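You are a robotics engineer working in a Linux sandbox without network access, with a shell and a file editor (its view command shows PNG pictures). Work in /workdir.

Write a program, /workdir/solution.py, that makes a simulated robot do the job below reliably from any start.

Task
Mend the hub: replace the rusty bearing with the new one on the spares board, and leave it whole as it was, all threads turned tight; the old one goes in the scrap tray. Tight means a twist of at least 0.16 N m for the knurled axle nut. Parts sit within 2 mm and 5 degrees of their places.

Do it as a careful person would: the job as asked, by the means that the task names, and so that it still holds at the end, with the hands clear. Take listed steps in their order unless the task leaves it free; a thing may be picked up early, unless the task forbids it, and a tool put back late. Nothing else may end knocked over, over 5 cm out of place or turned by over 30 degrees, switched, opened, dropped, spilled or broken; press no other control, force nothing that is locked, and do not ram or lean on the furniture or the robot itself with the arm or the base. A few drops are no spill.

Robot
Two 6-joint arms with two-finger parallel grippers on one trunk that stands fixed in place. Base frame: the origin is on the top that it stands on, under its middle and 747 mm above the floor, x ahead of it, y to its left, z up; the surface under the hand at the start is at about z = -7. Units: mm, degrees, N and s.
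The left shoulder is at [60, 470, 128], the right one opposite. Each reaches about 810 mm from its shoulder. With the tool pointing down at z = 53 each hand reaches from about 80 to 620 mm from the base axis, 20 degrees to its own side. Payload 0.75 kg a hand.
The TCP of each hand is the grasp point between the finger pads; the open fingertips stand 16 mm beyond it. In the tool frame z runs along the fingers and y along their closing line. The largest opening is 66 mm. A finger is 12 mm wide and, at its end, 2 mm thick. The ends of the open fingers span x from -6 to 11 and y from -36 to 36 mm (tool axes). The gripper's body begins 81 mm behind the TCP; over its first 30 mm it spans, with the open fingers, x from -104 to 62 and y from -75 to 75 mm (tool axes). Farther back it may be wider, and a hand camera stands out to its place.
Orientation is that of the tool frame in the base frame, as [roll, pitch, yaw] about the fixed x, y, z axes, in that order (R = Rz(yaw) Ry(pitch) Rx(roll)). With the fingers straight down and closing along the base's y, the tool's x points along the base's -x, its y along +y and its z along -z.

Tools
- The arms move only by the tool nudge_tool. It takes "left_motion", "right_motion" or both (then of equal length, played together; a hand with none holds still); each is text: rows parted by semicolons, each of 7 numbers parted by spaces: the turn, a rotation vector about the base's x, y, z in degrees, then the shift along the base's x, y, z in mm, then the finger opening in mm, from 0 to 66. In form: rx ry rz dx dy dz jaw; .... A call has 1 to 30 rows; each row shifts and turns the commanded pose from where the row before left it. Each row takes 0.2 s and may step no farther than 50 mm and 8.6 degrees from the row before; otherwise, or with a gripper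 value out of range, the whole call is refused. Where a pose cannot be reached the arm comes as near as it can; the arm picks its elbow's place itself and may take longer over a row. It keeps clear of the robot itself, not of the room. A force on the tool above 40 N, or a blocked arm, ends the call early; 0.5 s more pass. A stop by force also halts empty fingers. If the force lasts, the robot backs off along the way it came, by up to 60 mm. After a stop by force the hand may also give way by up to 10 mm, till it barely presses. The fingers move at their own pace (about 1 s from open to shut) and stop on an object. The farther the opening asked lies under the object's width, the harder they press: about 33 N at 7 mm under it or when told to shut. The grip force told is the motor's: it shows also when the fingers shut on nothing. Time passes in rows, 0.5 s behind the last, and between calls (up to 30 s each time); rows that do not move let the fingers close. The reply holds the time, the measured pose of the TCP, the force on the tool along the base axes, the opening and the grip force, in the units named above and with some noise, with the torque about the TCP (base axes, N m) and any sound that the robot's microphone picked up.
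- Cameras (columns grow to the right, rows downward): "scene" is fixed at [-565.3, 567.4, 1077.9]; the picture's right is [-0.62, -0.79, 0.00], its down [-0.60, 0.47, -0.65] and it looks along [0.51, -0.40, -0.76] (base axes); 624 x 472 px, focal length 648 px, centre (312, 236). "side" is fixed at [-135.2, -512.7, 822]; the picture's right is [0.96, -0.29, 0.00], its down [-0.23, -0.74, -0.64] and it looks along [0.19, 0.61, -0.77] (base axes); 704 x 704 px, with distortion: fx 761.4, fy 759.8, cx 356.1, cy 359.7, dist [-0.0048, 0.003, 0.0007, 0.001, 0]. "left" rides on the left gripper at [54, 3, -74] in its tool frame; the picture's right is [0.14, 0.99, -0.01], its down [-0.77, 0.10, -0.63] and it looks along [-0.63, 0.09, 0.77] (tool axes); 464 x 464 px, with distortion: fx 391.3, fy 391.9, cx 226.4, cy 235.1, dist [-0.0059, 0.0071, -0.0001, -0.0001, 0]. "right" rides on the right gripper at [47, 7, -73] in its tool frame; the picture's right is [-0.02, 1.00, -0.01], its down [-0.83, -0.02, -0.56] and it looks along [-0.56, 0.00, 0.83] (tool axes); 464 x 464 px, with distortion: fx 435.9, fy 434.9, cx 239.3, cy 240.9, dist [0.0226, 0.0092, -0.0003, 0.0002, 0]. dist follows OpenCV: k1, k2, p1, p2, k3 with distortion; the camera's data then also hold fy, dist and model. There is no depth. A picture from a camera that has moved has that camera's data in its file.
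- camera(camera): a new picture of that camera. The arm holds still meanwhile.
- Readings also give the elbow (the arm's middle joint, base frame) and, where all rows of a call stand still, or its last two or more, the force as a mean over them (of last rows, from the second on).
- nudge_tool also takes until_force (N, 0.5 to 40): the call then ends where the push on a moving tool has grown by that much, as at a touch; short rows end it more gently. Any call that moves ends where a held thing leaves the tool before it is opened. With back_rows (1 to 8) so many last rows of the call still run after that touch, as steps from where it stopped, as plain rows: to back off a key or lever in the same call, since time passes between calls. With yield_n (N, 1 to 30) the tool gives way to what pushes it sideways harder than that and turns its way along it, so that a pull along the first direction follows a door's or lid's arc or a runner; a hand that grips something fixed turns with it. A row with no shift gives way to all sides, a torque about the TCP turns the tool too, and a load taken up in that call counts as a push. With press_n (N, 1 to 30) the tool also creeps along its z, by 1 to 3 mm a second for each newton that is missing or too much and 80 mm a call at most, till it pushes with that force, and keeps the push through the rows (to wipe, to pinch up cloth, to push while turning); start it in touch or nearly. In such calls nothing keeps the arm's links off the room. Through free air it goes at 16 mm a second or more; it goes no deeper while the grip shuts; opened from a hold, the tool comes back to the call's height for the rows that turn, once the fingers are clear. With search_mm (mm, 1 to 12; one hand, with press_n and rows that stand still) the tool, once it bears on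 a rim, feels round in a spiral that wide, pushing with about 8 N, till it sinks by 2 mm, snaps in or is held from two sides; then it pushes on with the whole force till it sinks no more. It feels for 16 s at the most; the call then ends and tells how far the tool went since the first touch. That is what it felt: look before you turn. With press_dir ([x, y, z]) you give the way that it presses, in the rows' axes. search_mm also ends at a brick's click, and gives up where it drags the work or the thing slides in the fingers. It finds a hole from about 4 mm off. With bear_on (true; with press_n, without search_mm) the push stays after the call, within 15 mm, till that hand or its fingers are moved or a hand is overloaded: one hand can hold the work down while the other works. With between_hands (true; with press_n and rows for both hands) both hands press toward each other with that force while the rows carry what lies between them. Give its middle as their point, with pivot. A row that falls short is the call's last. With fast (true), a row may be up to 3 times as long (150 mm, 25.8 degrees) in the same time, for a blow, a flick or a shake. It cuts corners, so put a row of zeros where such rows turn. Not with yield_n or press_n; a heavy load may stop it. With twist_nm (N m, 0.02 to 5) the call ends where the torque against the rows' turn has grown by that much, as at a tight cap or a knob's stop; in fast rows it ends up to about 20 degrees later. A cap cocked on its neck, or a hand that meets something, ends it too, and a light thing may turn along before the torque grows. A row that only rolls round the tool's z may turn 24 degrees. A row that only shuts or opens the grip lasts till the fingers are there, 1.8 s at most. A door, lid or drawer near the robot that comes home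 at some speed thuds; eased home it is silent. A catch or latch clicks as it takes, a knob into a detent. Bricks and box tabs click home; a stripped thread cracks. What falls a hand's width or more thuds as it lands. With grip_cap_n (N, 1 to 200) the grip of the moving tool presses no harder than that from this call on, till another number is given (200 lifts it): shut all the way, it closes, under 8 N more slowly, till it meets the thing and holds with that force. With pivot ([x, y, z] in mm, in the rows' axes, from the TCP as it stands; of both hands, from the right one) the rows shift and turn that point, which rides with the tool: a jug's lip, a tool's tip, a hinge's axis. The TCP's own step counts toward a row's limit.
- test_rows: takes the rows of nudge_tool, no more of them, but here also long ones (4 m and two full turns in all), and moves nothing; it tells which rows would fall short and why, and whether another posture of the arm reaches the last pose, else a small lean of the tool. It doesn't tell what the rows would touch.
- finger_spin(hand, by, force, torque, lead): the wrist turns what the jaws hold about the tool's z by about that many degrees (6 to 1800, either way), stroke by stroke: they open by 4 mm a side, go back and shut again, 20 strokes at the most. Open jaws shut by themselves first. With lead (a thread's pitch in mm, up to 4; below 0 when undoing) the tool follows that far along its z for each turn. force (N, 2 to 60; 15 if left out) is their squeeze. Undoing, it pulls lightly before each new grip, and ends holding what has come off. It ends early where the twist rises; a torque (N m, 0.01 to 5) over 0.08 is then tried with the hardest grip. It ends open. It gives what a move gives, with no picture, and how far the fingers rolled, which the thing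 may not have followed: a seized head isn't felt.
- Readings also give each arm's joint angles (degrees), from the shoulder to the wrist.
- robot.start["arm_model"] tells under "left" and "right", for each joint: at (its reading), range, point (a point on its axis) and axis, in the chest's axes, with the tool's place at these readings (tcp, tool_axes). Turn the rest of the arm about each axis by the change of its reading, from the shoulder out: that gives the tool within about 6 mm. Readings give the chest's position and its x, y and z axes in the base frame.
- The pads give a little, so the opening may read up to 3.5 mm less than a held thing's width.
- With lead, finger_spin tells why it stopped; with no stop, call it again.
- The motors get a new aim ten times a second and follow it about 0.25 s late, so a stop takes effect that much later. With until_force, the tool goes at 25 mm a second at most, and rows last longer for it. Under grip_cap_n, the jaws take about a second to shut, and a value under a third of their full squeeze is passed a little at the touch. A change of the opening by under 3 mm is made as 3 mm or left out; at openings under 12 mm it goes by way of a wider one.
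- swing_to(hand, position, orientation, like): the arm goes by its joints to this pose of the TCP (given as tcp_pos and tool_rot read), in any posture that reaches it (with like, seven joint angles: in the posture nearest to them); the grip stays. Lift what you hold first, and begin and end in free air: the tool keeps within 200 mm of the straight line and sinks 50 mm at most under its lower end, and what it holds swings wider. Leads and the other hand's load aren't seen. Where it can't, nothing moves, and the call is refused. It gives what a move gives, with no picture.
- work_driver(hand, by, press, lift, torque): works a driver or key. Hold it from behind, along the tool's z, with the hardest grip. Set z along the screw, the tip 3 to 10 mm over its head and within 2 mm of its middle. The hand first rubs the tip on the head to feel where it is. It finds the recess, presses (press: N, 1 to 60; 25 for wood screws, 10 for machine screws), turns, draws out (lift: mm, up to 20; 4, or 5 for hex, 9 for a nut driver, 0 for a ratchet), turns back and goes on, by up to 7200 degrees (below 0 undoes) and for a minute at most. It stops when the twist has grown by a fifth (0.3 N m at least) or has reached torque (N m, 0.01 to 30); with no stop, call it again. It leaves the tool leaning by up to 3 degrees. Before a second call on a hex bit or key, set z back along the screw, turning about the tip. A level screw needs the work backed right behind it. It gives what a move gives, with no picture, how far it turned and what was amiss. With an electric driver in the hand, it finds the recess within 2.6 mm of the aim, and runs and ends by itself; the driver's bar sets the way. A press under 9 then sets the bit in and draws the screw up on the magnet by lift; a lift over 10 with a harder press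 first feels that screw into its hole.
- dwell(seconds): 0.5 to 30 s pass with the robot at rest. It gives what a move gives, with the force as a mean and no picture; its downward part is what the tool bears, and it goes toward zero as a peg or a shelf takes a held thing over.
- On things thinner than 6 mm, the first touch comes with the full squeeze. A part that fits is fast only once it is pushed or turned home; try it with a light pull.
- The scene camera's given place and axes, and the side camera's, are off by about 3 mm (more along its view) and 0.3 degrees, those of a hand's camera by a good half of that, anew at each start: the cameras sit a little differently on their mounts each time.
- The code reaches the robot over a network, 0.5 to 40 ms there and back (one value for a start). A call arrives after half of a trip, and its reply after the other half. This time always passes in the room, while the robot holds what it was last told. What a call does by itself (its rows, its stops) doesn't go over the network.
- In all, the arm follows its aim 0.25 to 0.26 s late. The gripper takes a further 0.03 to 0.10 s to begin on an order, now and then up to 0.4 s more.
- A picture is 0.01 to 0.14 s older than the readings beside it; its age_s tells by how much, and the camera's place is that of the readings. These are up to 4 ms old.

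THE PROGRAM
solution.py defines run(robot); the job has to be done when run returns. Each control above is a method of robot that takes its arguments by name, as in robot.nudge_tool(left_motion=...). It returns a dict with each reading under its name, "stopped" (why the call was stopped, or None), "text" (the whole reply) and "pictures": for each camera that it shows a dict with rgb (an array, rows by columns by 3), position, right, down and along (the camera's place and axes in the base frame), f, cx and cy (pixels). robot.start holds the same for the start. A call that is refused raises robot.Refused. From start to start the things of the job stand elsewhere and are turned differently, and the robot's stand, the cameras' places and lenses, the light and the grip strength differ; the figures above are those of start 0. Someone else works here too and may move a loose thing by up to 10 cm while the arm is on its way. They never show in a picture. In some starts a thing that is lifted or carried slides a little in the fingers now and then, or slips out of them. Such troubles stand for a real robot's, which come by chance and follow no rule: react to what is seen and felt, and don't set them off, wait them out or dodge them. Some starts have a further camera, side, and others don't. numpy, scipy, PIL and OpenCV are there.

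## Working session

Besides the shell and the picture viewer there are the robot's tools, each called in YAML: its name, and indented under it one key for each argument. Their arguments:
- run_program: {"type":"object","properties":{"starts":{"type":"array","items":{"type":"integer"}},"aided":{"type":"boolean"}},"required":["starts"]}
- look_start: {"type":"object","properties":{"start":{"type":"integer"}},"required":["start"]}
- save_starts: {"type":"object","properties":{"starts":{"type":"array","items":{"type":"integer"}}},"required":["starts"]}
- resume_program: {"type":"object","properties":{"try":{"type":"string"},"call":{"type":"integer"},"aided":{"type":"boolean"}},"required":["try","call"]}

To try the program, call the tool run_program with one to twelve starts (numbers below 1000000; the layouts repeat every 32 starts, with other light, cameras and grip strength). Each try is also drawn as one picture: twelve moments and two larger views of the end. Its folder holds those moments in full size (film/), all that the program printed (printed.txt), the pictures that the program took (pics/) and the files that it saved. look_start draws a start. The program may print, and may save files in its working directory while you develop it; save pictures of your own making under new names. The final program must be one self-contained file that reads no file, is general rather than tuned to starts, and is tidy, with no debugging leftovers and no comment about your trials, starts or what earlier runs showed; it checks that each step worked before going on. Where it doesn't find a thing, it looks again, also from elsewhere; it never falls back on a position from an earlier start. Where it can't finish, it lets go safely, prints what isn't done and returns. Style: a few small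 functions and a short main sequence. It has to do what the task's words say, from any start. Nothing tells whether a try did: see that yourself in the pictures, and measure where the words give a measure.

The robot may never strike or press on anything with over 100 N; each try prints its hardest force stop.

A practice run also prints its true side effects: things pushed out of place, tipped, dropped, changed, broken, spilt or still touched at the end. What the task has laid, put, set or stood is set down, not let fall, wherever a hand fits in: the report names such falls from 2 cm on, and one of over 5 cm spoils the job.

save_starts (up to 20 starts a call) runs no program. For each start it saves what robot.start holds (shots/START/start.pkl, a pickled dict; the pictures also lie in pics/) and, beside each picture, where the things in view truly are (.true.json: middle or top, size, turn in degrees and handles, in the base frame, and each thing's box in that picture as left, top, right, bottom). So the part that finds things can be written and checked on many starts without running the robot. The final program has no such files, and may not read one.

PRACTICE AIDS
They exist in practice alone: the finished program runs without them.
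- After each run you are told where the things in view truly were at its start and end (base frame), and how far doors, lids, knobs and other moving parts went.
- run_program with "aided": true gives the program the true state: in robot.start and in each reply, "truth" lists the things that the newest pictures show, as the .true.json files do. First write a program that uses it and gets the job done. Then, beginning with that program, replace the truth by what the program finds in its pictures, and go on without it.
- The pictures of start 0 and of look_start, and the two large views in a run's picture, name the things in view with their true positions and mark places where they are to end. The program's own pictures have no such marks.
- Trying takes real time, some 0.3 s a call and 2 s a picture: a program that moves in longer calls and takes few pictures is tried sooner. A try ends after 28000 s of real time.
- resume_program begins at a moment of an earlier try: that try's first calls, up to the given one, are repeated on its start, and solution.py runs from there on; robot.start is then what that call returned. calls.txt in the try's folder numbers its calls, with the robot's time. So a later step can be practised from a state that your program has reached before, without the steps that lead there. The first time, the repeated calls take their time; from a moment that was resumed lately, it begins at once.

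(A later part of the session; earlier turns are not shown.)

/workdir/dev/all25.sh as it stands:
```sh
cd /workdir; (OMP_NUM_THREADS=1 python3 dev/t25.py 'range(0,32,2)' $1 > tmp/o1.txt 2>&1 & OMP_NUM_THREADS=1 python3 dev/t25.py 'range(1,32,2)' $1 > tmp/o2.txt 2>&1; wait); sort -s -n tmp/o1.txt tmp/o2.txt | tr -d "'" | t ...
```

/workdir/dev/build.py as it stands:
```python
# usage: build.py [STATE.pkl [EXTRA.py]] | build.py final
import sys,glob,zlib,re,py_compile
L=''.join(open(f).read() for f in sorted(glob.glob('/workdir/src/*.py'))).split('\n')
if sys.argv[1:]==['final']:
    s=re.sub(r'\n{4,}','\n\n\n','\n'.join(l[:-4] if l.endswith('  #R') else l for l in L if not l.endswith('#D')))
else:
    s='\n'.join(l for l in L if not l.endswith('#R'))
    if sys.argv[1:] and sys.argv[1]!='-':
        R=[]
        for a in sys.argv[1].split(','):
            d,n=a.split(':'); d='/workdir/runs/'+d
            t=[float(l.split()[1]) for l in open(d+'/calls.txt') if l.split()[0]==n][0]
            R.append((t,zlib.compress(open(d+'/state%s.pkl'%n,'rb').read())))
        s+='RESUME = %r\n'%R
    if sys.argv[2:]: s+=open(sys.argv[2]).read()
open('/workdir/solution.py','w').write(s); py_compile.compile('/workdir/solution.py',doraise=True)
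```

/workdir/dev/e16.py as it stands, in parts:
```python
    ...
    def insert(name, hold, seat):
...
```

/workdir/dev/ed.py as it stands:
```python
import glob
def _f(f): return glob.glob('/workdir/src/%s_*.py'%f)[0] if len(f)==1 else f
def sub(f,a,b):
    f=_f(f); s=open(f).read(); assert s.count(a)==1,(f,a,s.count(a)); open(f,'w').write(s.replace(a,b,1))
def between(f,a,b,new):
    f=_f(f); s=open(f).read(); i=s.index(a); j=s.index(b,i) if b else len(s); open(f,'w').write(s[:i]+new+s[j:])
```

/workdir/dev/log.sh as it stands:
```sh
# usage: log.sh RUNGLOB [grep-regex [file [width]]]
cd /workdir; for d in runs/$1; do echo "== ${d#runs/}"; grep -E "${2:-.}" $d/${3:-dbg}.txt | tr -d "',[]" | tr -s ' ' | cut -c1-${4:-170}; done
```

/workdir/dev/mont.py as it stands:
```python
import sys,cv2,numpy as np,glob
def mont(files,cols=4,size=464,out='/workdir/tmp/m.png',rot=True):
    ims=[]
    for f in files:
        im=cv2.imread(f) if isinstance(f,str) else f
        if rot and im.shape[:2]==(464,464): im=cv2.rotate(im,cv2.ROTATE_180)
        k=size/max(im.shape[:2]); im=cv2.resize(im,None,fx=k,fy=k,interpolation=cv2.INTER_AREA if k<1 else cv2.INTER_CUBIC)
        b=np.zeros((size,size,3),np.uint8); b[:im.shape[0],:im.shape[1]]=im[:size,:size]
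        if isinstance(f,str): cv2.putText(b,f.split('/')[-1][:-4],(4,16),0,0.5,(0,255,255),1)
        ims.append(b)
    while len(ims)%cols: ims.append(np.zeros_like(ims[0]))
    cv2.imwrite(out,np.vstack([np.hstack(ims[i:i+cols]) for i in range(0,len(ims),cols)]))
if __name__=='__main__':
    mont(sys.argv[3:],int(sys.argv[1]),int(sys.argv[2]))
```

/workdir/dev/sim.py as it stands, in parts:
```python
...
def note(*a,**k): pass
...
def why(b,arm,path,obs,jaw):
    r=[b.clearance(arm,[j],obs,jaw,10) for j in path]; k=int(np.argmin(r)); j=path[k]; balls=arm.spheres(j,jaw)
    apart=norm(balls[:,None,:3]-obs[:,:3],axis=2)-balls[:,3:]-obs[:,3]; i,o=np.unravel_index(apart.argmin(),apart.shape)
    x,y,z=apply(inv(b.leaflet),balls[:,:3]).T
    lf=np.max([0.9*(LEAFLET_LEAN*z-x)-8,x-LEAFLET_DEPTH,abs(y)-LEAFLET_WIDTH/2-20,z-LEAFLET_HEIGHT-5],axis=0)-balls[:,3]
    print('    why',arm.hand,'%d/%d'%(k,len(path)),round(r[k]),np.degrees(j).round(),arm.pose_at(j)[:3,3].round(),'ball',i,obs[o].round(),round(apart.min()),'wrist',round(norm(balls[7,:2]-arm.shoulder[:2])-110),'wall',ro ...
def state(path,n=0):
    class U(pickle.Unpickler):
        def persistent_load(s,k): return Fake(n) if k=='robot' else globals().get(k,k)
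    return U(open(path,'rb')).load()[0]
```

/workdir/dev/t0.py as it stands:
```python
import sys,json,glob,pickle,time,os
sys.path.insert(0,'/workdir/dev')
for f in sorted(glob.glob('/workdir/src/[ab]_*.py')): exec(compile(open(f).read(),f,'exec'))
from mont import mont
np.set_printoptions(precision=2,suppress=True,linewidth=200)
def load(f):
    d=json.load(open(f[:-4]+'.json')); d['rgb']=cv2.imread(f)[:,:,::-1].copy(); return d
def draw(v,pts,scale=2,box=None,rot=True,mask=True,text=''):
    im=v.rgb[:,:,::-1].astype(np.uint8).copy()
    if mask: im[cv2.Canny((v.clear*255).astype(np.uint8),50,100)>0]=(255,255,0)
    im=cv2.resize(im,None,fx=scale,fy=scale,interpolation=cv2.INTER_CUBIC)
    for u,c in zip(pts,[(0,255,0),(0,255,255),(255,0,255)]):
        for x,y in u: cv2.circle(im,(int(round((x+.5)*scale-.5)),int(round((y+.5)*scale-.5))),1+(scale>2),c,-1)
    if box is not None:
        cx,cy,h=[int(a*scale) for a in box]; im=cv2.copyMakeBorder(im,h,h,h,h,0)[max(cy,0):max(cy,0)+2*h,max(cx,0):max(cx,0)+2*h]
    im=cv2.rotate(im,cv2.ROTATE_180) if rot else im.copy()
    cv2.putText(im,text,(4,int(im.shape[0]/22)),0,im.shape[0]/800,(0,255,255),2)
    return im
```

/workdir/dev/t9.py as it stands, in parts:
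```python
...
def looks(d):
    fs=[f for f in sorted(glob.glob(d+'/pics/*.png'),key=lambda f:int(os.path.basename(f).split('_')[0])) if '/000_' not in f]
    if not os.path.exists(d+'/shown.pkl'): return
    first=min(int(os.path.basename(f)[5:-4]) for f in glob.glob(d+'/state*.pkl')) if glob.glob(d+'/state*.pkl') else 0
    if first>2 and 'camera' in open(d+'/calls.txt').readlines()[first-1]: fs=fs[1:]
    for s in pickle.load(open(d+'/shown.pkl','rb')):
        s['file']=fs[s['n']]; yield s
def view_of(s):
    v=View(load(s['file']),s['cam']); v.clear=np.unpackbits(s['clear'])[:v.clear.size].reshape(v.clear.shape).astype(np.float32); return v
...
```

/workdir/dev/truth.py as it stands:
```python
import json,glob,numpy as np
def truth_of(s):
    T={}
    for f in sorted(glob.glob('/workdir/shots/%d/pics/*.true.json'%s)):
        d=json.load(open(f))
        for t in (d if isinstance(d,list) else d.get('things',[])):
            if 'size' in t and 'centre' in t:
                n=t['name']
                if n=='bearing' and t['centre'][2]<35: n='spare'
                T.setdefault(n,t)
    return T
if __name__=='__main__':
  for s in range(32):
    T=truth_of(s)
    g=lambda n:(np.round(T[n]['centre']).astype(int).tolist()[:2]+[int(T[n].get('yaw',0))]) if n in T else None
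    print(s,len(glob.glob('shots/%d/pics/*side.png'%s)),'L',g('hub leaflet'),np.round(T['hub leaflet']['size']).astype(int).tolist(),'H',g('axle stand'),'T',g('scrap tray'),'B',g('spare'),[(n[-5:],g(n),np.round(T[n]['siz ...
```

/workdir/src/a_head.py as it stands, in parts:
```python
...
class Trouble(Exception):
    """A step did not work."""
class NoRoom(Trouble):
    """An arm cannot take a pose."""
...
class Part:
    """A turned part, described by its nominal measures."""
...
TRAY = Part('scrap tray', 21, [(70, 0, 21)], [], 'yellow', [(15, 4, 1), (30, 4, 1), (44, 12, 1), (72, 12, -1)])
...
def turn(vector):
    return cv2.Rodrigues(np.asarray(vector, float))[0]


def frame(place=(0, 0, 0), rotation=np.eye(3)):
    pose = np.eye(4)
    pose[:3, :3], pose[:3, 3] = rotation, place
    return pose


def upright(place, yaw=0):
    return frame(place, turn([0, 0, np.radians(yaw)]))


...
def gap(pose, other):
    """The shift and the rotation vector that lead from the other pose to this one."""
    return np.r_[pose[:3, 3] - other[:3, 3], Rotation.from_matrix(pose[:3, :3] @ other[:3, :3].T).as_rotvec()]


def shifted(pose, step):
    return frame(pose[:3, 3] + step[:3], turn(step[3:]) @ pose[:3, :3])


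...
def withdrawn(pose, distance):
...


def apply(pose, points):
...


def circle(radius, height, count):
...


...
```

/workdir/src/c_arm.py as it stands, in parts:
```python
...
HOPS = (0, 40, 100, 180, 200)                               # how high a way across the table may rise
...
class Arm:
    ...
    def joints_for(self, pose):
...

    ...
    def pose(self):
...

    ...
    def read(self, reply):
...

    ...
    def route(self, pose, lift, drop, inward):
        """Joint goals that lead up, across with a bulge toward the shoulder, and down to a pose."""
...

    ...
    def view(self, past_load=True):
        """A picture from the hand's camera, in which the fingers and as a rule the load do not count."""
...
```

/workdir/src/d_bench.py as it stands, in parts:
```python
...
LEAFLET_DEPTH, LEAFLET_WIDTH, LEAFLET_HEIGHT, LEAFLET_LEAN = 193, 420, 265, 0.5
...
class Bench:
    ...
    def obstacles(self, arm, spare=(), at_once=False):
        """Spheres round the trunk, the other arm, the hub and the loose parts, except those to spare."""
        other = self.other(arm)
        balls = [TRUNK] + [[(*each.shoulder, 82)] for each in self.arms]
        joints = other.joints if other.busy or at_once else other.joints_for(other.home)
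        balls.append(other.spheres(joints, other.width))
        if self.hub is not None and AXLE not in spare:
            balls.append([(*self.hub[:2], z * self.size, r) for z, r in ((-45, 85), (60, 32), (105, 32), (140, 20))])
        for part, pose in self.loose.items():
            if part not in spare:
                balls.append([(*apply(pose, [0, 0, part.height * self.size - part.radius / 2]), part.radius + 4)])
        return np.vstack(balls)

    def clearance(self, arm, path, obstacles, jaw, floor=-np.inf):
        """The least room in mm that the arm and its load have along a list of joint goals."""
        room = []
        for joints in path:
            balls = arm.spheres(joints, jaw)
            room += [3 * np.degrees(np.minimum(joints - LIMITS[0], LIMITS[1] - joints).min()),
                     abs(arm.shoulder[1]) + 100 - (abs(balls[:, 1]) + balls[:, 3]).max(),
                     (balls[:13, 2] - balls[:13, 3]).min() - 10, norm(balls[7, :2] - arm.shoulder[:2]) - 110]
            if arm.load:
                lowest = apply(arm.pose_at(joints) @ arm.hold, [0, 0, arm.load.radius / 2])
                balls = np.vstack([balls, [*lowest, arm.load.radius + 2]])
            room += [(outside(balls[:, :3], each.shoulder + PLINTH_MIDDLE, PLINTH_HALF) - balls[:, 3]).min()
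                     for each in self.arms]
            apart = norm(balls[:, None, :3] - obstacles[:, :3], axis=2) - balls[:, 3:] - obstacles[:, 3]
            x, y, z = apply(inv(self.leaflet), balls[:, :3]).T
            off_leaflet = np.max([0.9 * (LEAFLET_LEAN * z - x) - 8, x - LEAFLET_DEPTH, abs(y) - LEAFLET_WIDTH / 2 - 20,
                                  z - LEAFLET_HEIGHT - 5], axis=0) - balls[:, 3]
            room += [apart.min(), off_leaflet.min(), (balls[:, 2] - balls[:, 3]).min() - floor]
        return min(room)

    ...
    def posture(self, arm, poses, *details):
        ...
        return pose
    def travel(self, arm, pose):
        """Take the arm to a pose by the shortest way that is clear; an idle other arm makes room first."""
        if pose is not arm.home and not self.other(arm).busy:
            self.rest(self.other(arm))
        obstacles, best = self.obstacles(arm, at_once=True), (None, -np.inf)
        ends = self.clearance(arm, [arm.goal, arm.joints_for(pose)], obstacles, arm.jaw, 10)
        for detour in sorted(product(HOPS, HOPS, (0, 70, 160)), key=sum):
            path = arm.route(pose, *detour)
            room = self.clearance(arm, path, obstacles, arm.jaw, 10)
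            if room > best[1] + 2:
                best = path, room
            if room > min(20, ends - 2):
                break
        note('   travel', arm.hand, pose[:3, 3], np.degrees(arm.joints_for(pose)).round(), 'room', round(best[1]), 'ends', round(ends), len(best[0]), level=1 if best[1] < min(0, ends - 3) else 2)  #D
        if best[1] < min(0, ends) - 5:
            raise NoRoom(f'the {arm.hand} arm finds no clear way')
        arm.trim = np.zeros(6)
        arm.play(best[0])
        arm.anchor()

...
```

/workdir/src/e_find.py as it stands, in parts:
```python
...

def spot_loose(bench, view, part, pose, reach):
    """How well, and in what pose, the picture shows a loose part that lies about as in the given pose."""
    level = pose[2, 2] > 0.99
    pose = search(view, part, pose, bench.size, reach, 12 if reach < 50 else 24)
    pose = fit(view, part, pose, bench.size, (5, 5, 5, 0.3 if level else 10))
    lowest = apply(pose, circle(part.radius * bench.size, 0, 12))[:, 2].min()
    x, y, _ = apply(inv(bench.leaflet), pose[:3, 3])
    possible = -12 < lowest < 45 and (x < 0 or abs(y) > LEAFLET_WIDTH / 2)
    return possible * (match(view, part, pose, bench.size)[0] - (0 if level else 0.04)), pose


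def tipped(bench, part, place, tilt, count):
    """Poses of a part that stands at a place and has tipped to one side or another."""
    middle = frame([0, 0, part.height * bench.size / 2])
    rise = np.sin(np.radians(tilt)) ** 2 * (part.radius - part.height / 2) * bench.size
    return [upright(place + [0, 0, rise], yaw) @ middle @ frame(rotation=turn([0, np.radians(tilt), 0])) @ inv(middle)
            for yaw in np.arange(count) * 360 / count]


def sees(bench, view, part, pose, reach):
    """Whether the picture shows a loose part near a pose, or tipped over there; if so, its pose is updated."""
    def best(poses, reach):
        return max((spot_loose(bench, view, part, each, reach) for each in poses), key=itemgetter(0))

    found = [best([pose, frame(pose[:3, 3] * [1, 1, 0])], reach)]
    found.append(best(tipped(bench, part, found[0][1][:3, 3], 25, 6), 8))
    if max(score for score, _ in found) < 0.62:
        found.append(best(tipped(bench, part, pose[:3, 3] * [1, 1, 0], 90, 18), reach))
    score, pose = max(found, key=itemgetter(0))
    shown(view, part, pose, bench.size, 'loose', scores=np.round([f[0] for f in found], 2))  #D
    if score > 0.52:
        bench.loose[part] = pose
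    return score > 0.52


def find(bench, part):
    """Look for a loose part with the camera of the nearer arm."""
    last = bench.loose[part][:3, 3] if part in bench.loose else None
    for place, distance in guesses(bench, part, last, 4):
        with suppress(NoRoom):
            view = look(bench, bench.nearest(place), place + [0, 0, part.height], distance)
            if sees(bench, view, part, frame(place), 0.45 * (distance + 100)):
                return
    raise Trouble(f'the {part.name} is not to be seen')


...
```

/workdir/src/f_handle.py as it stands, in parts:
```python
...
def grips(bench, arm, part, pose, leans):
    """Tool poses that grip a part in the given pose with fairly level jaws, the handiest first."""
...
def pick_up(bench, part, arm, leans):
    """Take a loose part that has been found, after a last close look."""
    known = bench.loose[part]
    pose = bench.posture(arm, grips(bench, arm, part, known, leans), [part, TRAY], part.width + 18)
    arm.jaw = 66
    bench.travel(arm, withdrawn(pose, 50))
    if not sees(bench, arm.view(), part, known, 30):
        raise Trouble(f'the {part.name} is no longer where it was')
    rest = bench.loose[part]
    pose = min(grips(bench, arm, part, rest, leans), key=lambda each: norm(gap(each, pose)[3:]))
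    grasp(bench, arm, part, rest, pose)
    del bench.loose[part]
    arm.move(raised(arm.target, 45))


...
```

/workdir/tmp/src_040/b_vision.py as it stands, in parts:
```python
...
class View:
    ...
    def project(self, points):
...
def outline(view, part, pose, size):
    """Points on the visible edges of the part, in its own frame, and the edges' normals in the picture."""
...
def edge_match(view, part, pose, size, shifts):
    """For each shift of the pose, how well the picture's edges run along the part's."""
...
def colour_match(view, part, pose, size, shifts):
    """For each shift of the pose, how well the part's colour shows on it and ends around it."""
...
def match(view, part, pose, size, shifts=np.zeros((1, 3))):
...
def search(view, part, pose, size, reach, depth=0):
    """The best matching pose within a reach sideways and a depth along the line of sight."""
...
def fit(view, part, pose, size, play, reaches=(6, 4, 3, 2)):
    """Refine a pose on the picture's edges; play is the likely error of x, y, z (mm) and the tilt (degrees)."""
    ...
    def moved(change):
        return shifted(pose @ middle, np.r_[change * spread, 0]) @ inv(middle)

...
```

```bash
cd /workdir && cat > tmp/e7.py <<'E'
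import sys; sys.path.insert(0,'dev')
from ed import *
sub('d',"""                balls.append([(*apply(pose, [0, 0, part.height * self.size - part.radius / 2]), part.radius + 4)])""",
"""                sunk = part.radius ** 2 / 28
                balls.append([(*apply(pose, [0, 0, part.height * self.size - sunk]), np.hypot(part.radius, sunk) + 3)])""")
between('d',"        ends = self.clearance","        arm.trim = np.zeros(6)","""        ends = [self.clearance(arm, [end], obstacles, arm.jaw, 10) for end in (arm.goal, arm.joints_for(pose))]
        for detour in sorted(product(HOPS, HOPS, (0, 70, 160)), key=sum):
            path = arm.route(pose, *detour)
            room = self.clearance(arm, path[2 * int(ends[0] < 0):], obstacles, arm.jaw, 10)
            if room > best[1] + 2:
                best = path, room
            if room > np.clip(min(ends) - 2, 5, 20):
                break
        note('   travel', arm.hand, pose[:3, 3], np.degrees(arm.joints_for(pose)).round(), 'room', round(best[1]), 'ends', round(min(ends)), len(best[0]), level=1 if best[1] < 0 else 2)  #D
        if best[1] < min(-5, ends[0]):
            raise NoRoom(f'the {arm.hand} arm finds no clear way')
""")
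E
python3 tmp/e7.py; bash dev/all25.sh | grep -E '/|FAIL'; cat > dev/t26.py <<'E'
__name__='x'; exec(open('/workdir/dev/t9.py').read()); exec(open('/workdir/dev/sim.py').read())
ims=[]
def shown(v,part,pose,size,tag,scores):
    global OUT; OUT=pose,scores
for d in sorted(glob.glob('/workdir/runs/'+sys.argv[1])):
    n=int(d.split('start')[1]); b=state(sorted(glob.glob(d+'/state*.pkl'),key=len)[-1],n%32); out=[]
    for s in looks(d):
        if s['tag']!='loose' or not eval(sys.argv[2],dict(s,name=s['part']['name'])): continue
        v=view_of(s); part=Part(**s['part']); t=time.time(); ok=sees(b,v,part,frame(s['pose'][:3,3]*[1,1,0]+[8,-8,0]),60); pose,sc=OUT
        tilt=np.degrees(np.arccos(pose[2,2])); out.append('%s%d'%(part.name[0],100*max(sc))+('/%d'%tilt if tilt>3 else ''))
        if tilt>12 and ok:
            pts,_=outline(v,part,pose,s['size']); u=v.project(apply(pose,pts)); c=np.clip((u.min(0)+u.max(0))/2,0,463); h=min(232,max((u.max(0)-u.min(0)).max()*.62,40))
            ims.append(draw(v,[u],max(1,int(300/h)),(*c,h),text='%d p%d %.2f z%d'%(n,s['n'],max(sc),pose[2,3])))
    print(n,*out,'%.1fs'%(time.time()-t))
mont(ims[:32],8,170,rot=False)
E
time python3 dev/t26.py '040_*' 'True'
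```

```text
29 [171 -84] [ 110 -305] -6/-6 FAIL the right arm finds no clear way [remove, take_off, grip_on_axle, travel] 3s
10 r73 r78 r84 n93 n92 d79 d71 a73 a65/19 1.3s
17 r87 r87 r85 n87/28 n87/24 n84/25 n85/38 n87/31 n89/35 n3/88 n7/90 11.9s
22 r79 r80 r76 r78 r73 r80 r74 r77 r82 r82 r73 r77 2.6s
24 r85 r86 r87 n91 n92 s80 s92/24 h79 h78 d84 d80 a77 a73 1.3s
25 r85 n91 n92 n95 s83 s89/25 h76 h78 d88 d82 a76 a63/20 1.3s
27 r84 n83/22 n25/88 12.4s
4 r89 n93 n98 n96 s78 s77 h79 h74 d86 d80 a77 a68 1.2s
5 r17/88 r47/96 r38/90 r21/82 r22/97 r37/103 r27/88 r24/91 r42/90 r21/92 r7 r12/94 r7 r23/89 r0 r22/86 r49/90 r0 r17/87 r0 r20/97 r24/103 r4/89 r28/42 r45/46 r0 r16/97 r47/85 r40/26 r46/26 r21/91 r64 r35/90 10.5s
7 r87 n89 n96 2.7s
8 r88 n92 n96 n95 s84 s82 h75 h75 d85 d79 a75 a68 1.1s
real	8m34.789s
user	7m37.040s
sys	1m1.574s
```

View /workdir/tmp/m.png

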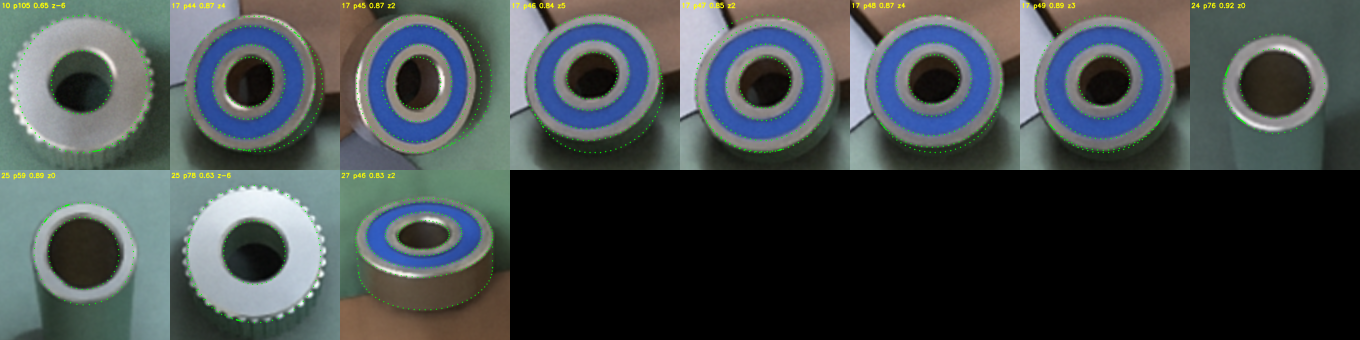

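```bash
cd /workdir && WHY=1 python3 dev/t25.py '[29]' | cut -c1-250; sed -i 's/if tilt>12 and ok:/if tilt>12 and ok or os.environ.get("ALL"):/' dev/t26.py; ALL=1 python3 dev/t26.py '040_start5' 'n in (90,97,118,119,120,121,122,123)'
```

```text
    why right 6/7 -6 [ 74. -12. 116.   0.  50.  -0.] [ 147. -166.  164.] ball 16 [171. -84. 135.  20.] 75 wrist 117 wall -6 leaf 139 [45 45 49 55 28 -6 -6]
29 [171 -84] [ 110 -305] Raxl(60,-160) Rdus(187,-220) Rhub(-31,-167) Rspa(292,-40) -6/-6 FAIL the right arm finds no clear way ['remove', 'take_off', 'grip_on_axle', 'travel'] 3s
5 r47/96 r27/88 r47/85 r40/26 r46/26 r21/91 r64 r35/90 10.8s
```

View /workdir/tmp/m.png

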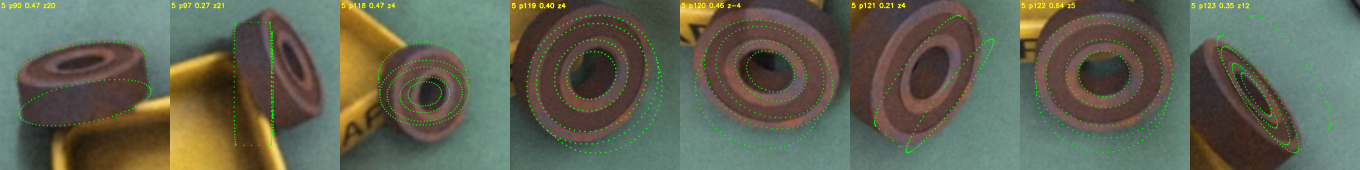

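```bash
cd /workdir && bash dev/log.sh '039_start4' '.' all 400 | grep -B1 "44 N" | sed 's/(the readings.*measured one//'; cat > tmp/e8.py <<'E'
import sys; sys.path.insert(0,'dev')
from ed import *
sub('b',"""        return shifted(pose @ middle, np.r_[change * spread, 0]) @ inv(middle)""",
"""        shift, tilt = np.split(np.r_[change * spread, 0], 2)
        return frame(shift) @ pose @ middle @ frame(rotation=turn(tilt)) @ inv(middle)""")
between('e',"    found = [best([pose","    score, pose = max","""    found = [best([pose, frame(pose[:3, 3] * [1, 1, 0])], reach)]
    if found[0][0] < (0.86 if part.colour == 'blue' and pose[2, 2] > 0.99 else 0.55):
        found.append(best(tipped(bench, part, found[0][1][:3, 3], 25, 8), 8))
    if max(score for score, _ in found) < 0.68 and reach > 50:
        found.append(best(tipped(bench, part, pose[:3, 3] * [1, 1, 0], 90, 18), reach))
""")
E
python3 tmp/e8.py; ALL=1 python3 dev/t26.py '040_start[51]*' 'n in (90,97,118,119,120,121,122,123) and name[0]=="r" or n in (44,45,46,47) and name[0]=="n"'
```

```text
320/436 travel right -48.7 -490.3 234.07 -153. -29. 112. -11. 112. 148. room 15 ends 15 69
322/444 ! right stopped in row 6 (right hand): the force on the tool passed its limit at 44 N  136.24 -557.36 210.27 2.3 2.5 0.3
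10 r84 1.0s
17 n87/27 n87/28 n84/38 n87/36 2.8s
5 r48/96 r48/99 r38/88 r41/33 r56/20 r23/91 r64 r44/91 11.4s
```

View /workdir/tmp/m.png

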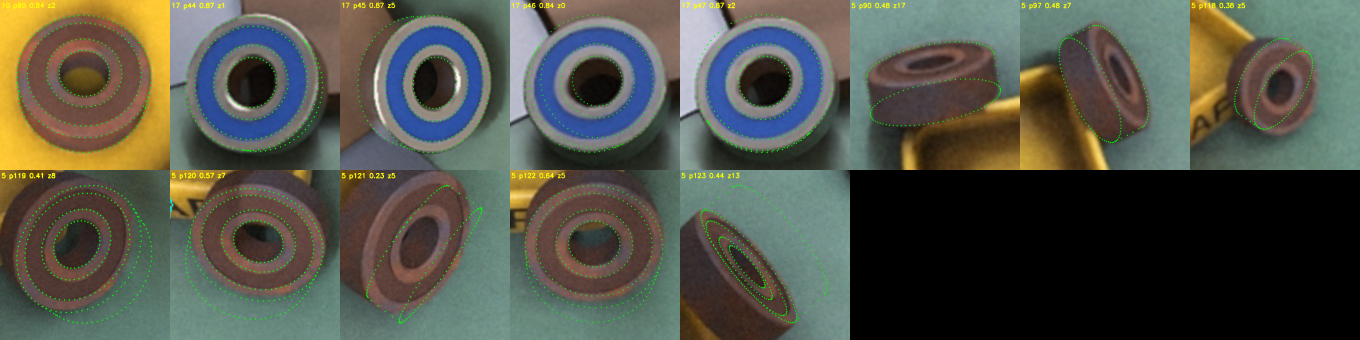

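```bash
cd /workdir && cat > dev/t27.py <<'E'
__name__='x'; exec(open('/workdir/dev/t9.py').read()); exec(open('/workdir/dev/sim.py').read())
d='/workdir/runs/040_start5'; b=state(sorted(glob.glob(d+'/state*.pkl'),key=len)[-1],5); ims=[]
for s in looks(d):
    if s['tag']=='loose' and s['n'] in (90,97,118,120):
        v=view_of(s); part=Part(**s['part']); R=[]
        for p in tipped(b,part,np.array([17.,172,0]),90,18):
            sc,q=spot_loose(b,v,part,p,12); z=np.zeros((1,3)); R.append((sc,q,edge_match(v,part,q,b.size,z)[0],colour_match(v,part,q,b.size,z)[0]))
        for sc,q,e,c in sorted(R,key=lambda r:-r[2])[:4]:
            pts,_=outline(v,part,q,s['size']); u=v.project(apply(q,pts)); cc=np.clip((u.min(0)+u.max(0))/2,0,463); h=min(232,max((u.max(0)-u.min(0)).max()*.62,40))
            ims.append(draw(v,[u],max(1,int(300/h)),(*cc,h),text='%.2f e%.2f c%.2f z%d'%(sc,e,c,q[2,3])))
print([t for t in s['truth'] if 'rust' in t['name']])
mont(ims,8,170,rot=False)
E
python3 dev/t27.py
```

```text
[{'name': 'rusty bearing', 'centre': [22.0, 172.0, 14.0], 'size': [33.0, 32.0, 10.0], 'yaw': 76.0, 'tilt': 120, 'foot_top_z': [-7.0, 36.0]}]
```

View /workdir/tmp/m.png

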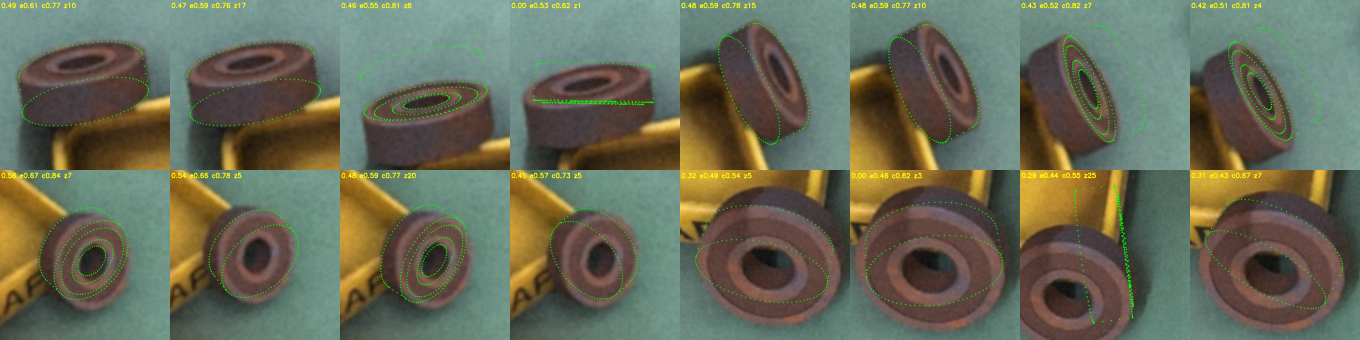

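```bash
cd /workdir && cat > tmp/e9.py <<'E'
import sys; sys.path.insert(0,'dev')
from ed import *
between('e','def spot_loose','    shown(view, part, pose, bench.size, \'loose\'','''def spot_loose(bench, view, part, pose, reach):
    """How well, and in what pose, the picture shows a loose part that lies about as in the given pose."""
    pose = search(view, part, pose, bench.size, reach, 12 if reach < 50 else 24)
    pose = fit(view, part, pose, bench.size, (5, 5, 5, 0.3 if pose[2, 2] > 0.99 else 10))
    lowest = apply(pose, circle(part.radius * bench.size, 0, 12))[:, 2].min()
    x, y, _ = apply(inv(bench.leaflet), pose[:3, 3])
    possible = -12 < lowest < 45 and (x < 0 or abs(y) > LEAFLET_WIDTH / 2)
    return possible * match(view, part, pose, bench.size)[0], pose


def sees(bench, view, part, pose, reach):
    """Whether the picture shows a loose part near a pose, or tipped over there; if so, its pose is updated."""
    middle = frame([0, 0, part.height * bench.size / 2])
    found = [spot_loose(bench, view, part, each, reach) for each in (pose, frame(pose[:3, 3] * [1, 1, 0]))]

    def try_tipped(place, tilt, yaws, reach):
        for yaw in yaws:
            tipped = upright(place, yaw) @ frame(rotation=turn([0, np.radians(tilt), 0])) @ inv(middle)
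            score, tipped = spot_loose(bench, view, part, tipped, reach)
            found.append((score - 0.04, tipped))
        return max(found, key=itemgetter(0))

    score, best = max(found, key=itemgetter(0))
    tilts = [25] * (part.colour == 'blue' or score < 0.52)
    if score < 0.68 and reach > 50:
        score, best = try_tipped([*pose[:2, 3], part.radius], 90, range(0, 180, 20), reach)
        tilts = [25, 50, 70, 90]
    for tilt in tilts:
        if score > 0.25 and (tilt == 90 or part.height < part.radius):
            score, best = try_tipped((best @ middle)[:3, 3], tilt, range(0, 360, 45 if tilt < 30 else 24), 10)
    pose = best  #D
''')
between('e',"    shown(view, part, pose, bench.size, 'loose'","def find(bench",'''    shown(view, part, pose, bench.size, 'loose', scores=np.round([found[0][0], found[1][0], score], 2))  #D
    if score > 0.52:
        bench.loose[part] = best
    return score > 0.52


''')
between('f','''    """Take a loose part that''',"    pose = min(grips",'''    """Take a loose part that has been found, once a close look shows it lying as expected."""
    for _ in range(4):
        known = bench.loose[part]
        pose = bench.posture(arm, grips(bench, arm, part, known, leans), [part, TRAY], part.width + 18)
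        arm.jaw = min(part.width + 24, 66)
        bench.travel(arm, withdrawn(pose, 50))
        if not sees(bench, arm.view(), part, known, 30):
            raise Trouble(f'the {part.name} is no longer where it was')
        rest = bench.loose[part]
        if rest[:3, 2] @ known[:3, 2] > 0.98 and norm(gap(rest, known)[:2]) < 10:
            break
''')
sub('d',"abs(arm.shoulder[1]) + 100 -","abs(arm.shoulder[1]) + 108 -")
sub('dev/sim.py',"abs(arm.shoulder[1])+100","abs(arm.shoulder[1])+108")
sub('d',"if best[1] < min(-5, ends[0]):","if best[1] < min(-8, ends[0]):")
E
python3 tmp/e9.py; ALL=1 python3 dev/t26.py '040_start[51]*' 'n in (90,97,118,119,120,121,122,123,110,115,96) and name[0]=="r" or n in (44,45,46,47) and name[0]=="n"'
```

```text
Traceback (most recent call last):
  File "/workdir/dev/t26.py", line 9, in <module>
    v=view_of(s); part=Part(**s['part']); t=time.time(); ok=sees(b,v,part,frame(s['pose'][:3,3]*[1,1,0]+[8,-8,0]),60); pose,sc=OUT
                                                            ~~~~^^^^^^^^^^^^^^^^^^^^^^^^^^^^^^^^^^^^^^^^^^^^^^^^^^^^^
  File "/workdir/src/e_find.py", line 115, in sees
    tilts = [25] * (part.colour == 'blue' or score < 0.52)
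            ~~~~~^~~~~~~~~~~~~~~~~~~~~~~~~~~~~~~~~~~~~~~~~
TypeError: can't multiply sequence by non-int of type 'numpy.bool'
```

View /workdir/tmp/m.png

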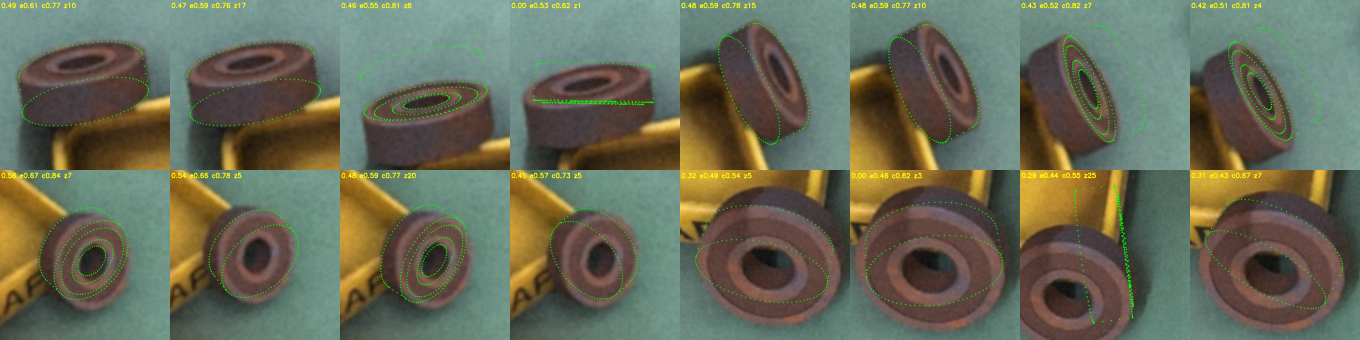

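```bash
cd /workdir && sed -i "s/tilts = \[25\] \* (part.colour == 'blue' or score < 0.52)/tilts = [25] if part.colour == 'blue' or score < 0.52 else []/" src/e_find.py; ALL=1 python3 dev/t26.py '040_start[51]*' 'n in (90,97,118,119,120,121,122,123,110,115,96) and name[0]=="r" or n in (44,45,46,47) and name[0]=="n"'
```

```text
10 r84 1.0s
17 n87/27 n87/28 n87/46 n86/36 3.0s
5 r8/90 r40/35 r60/59 r0 r19 r74/60 r69/59 r71/59 r23/89 r73/59 r66/59 21.1s
```

View /workdir/tmp/m.png

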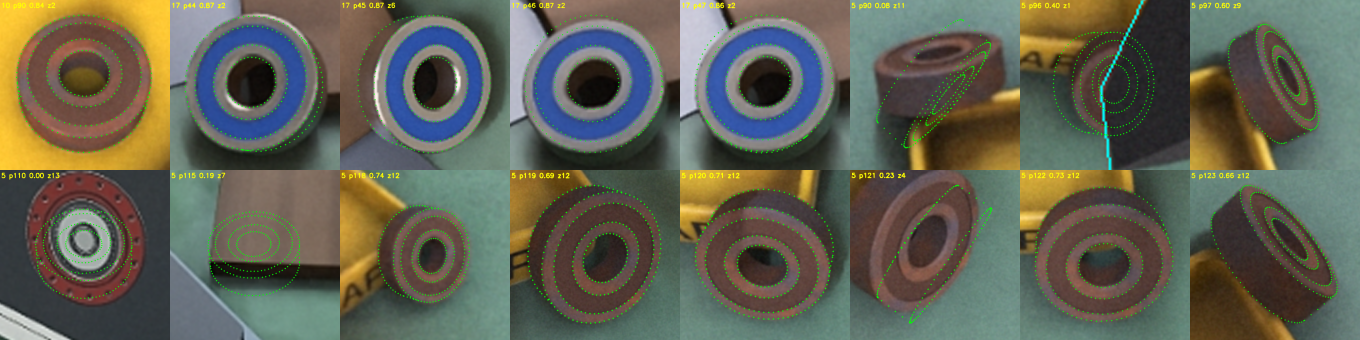

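```bash
cd /workdir && sed -i "s/if score > 0.25 and (tilt == 90/if score > 0.05 and (tilt == 90/" src/e_find.py; bash dev/all25.sh | grep -E '/|FAIL|Error'; python3 dev/build.py
```

```text
9 [167 61] [ 40 -290] -6/-6 Lrus(104,259) Rnew(156,-76) 5s
```

run_program:
  starts: [49,59,39,54,5,25,41,45,55,61]
  aided: true

```text
start 49: the simulator could not run this start; take another

start 59: the simulator could not run this start; take another

start 39: the simulator could not run this start; take another

start 54: the simulator could not run this start; take another

start 5: the simulator could not run this start; take another

start 25: the simulator could not run this start; take another

start 41: the simulator could not run this start; take another

start 45: the simulator could not run this start; take another

start 55: the simulator could not run this start; take another

start 61: the simulator could not run this start; take another
```

```bash
cd /workdir; bash dev/log.sh '043_*' 'TROUB|!|Error|travel' dbg 150 | grep -v "torque grew" | sed -E 's/:[0-9]+//g'
```

```text
== 043_*grep: runs/043_*/dbg.txt: No such file or directory
```

```bash
cd /workdir && df -h . /tmp | cat; du -sh runs; ls runs | tail -3; wc solution.py; free -m; cd tmp && python3 -c "exec(open('../solution.py').read()); print('imports fine')"
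```

```text
Filesystem      Size  Used Avail Use% Mounted on
/dev/vda        252G  3.0G   79G   4% /
/dev/vda        252G  3.0G   79G   4% /
1.4G	runs
040_start8
041_start22
042_start22
 1526  9573 75469 solution.py
               total        used        free      shared  buff/cache   available
Mem:            3984         339        3362          13         515        3645
Swap:              0           0           0
imports fine
```

run_program:
  starts: [49]
  aided: true

```text
start 49: the program ran to its end; ended at 926 s after 702 calls; force stops 0; side effects: none; picture: runs/044_start49/film.png
truly, at the start (base frame, mm): axle stand middle [69.0, -148.0, 70.0], turned -99.0 degrees; hub shell middle [69.0, -148.0, 81.0], turned -99.0 degrees; bearing middle [181.0, -376.0, 11.0], turned -157.0 degrees; dust cap middle [69.0, -148.0, 123.0], turned -99.0 degrees; knurled axle nut middle [69.0, -148.0, 138.0], turned 126.0 degrees; rusty bearing middle [69.0, -148.0, 112.0], turned -99.0 degrees; scrap tray top [193.0, 142.0, 3.0], turned 77.0 degrees; orange t-shirt middle [488.0, 369.0, 32.0], its own corners (two of the hem, then the upper outer ends) [[483.0, 456.0, 1.0], [493.0, 377.0, 1.0], [385.0, 333.0, 0.0], [568.0, 418.0, 0.0]], the middle of its top edge [450.0, 283.0, 1.0], 21% lying open; spares board middle [156.0, -331.0, 3.0], turned -106.0 degrees; hub leaflet middle [463.0, -96.0, 132.0], turned -104.0 degrees
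truly, at the end (base frame, mm): axle stand middle [69.0, -148.0, 70.0], turned -98.0 degrees; hub shell middle [69.0, -148.0, 81.0], turned -89.0 degrees; bearing middle [68.0, -148.0, 112.0], turned -47.0 degrees; dust cap middle [68.0, -148.0, 123.0], turned -94.0 degrees; knurled axle nut middle [69.0, -148.0, 135.0], turned 128.0 degrees; rusty bearing middle [192.0, 136.0, 8.0], turned -84.0 degrees; scrap tray top [193.0, 142.0, 3.0], turned 77.0 degrees; orange t-shirt middle [488.0, 369.0, 32.0], its own corners (two of the hem, then the upper outer ends) [[483.0, 456.0, 1.0], [493.0, 377.0, 1.0], [385.0, 333.0, 0.0], [568.0, 418.0, 0.0]], the middle of its top edge [450.0, 283.0, 1.0], 21% lying open; spares board middle [155.0, -329.0, 3.0], turned -107.0 degrees; hub leaflet middle [463.0, -96.0, 132.0], turned -104.0 degrees; scrap tray middle [193.0, 142.0, 10.0], turned -103.0 degrees
The hub is mended, and the rusty bearing is in the scrap tray.
```

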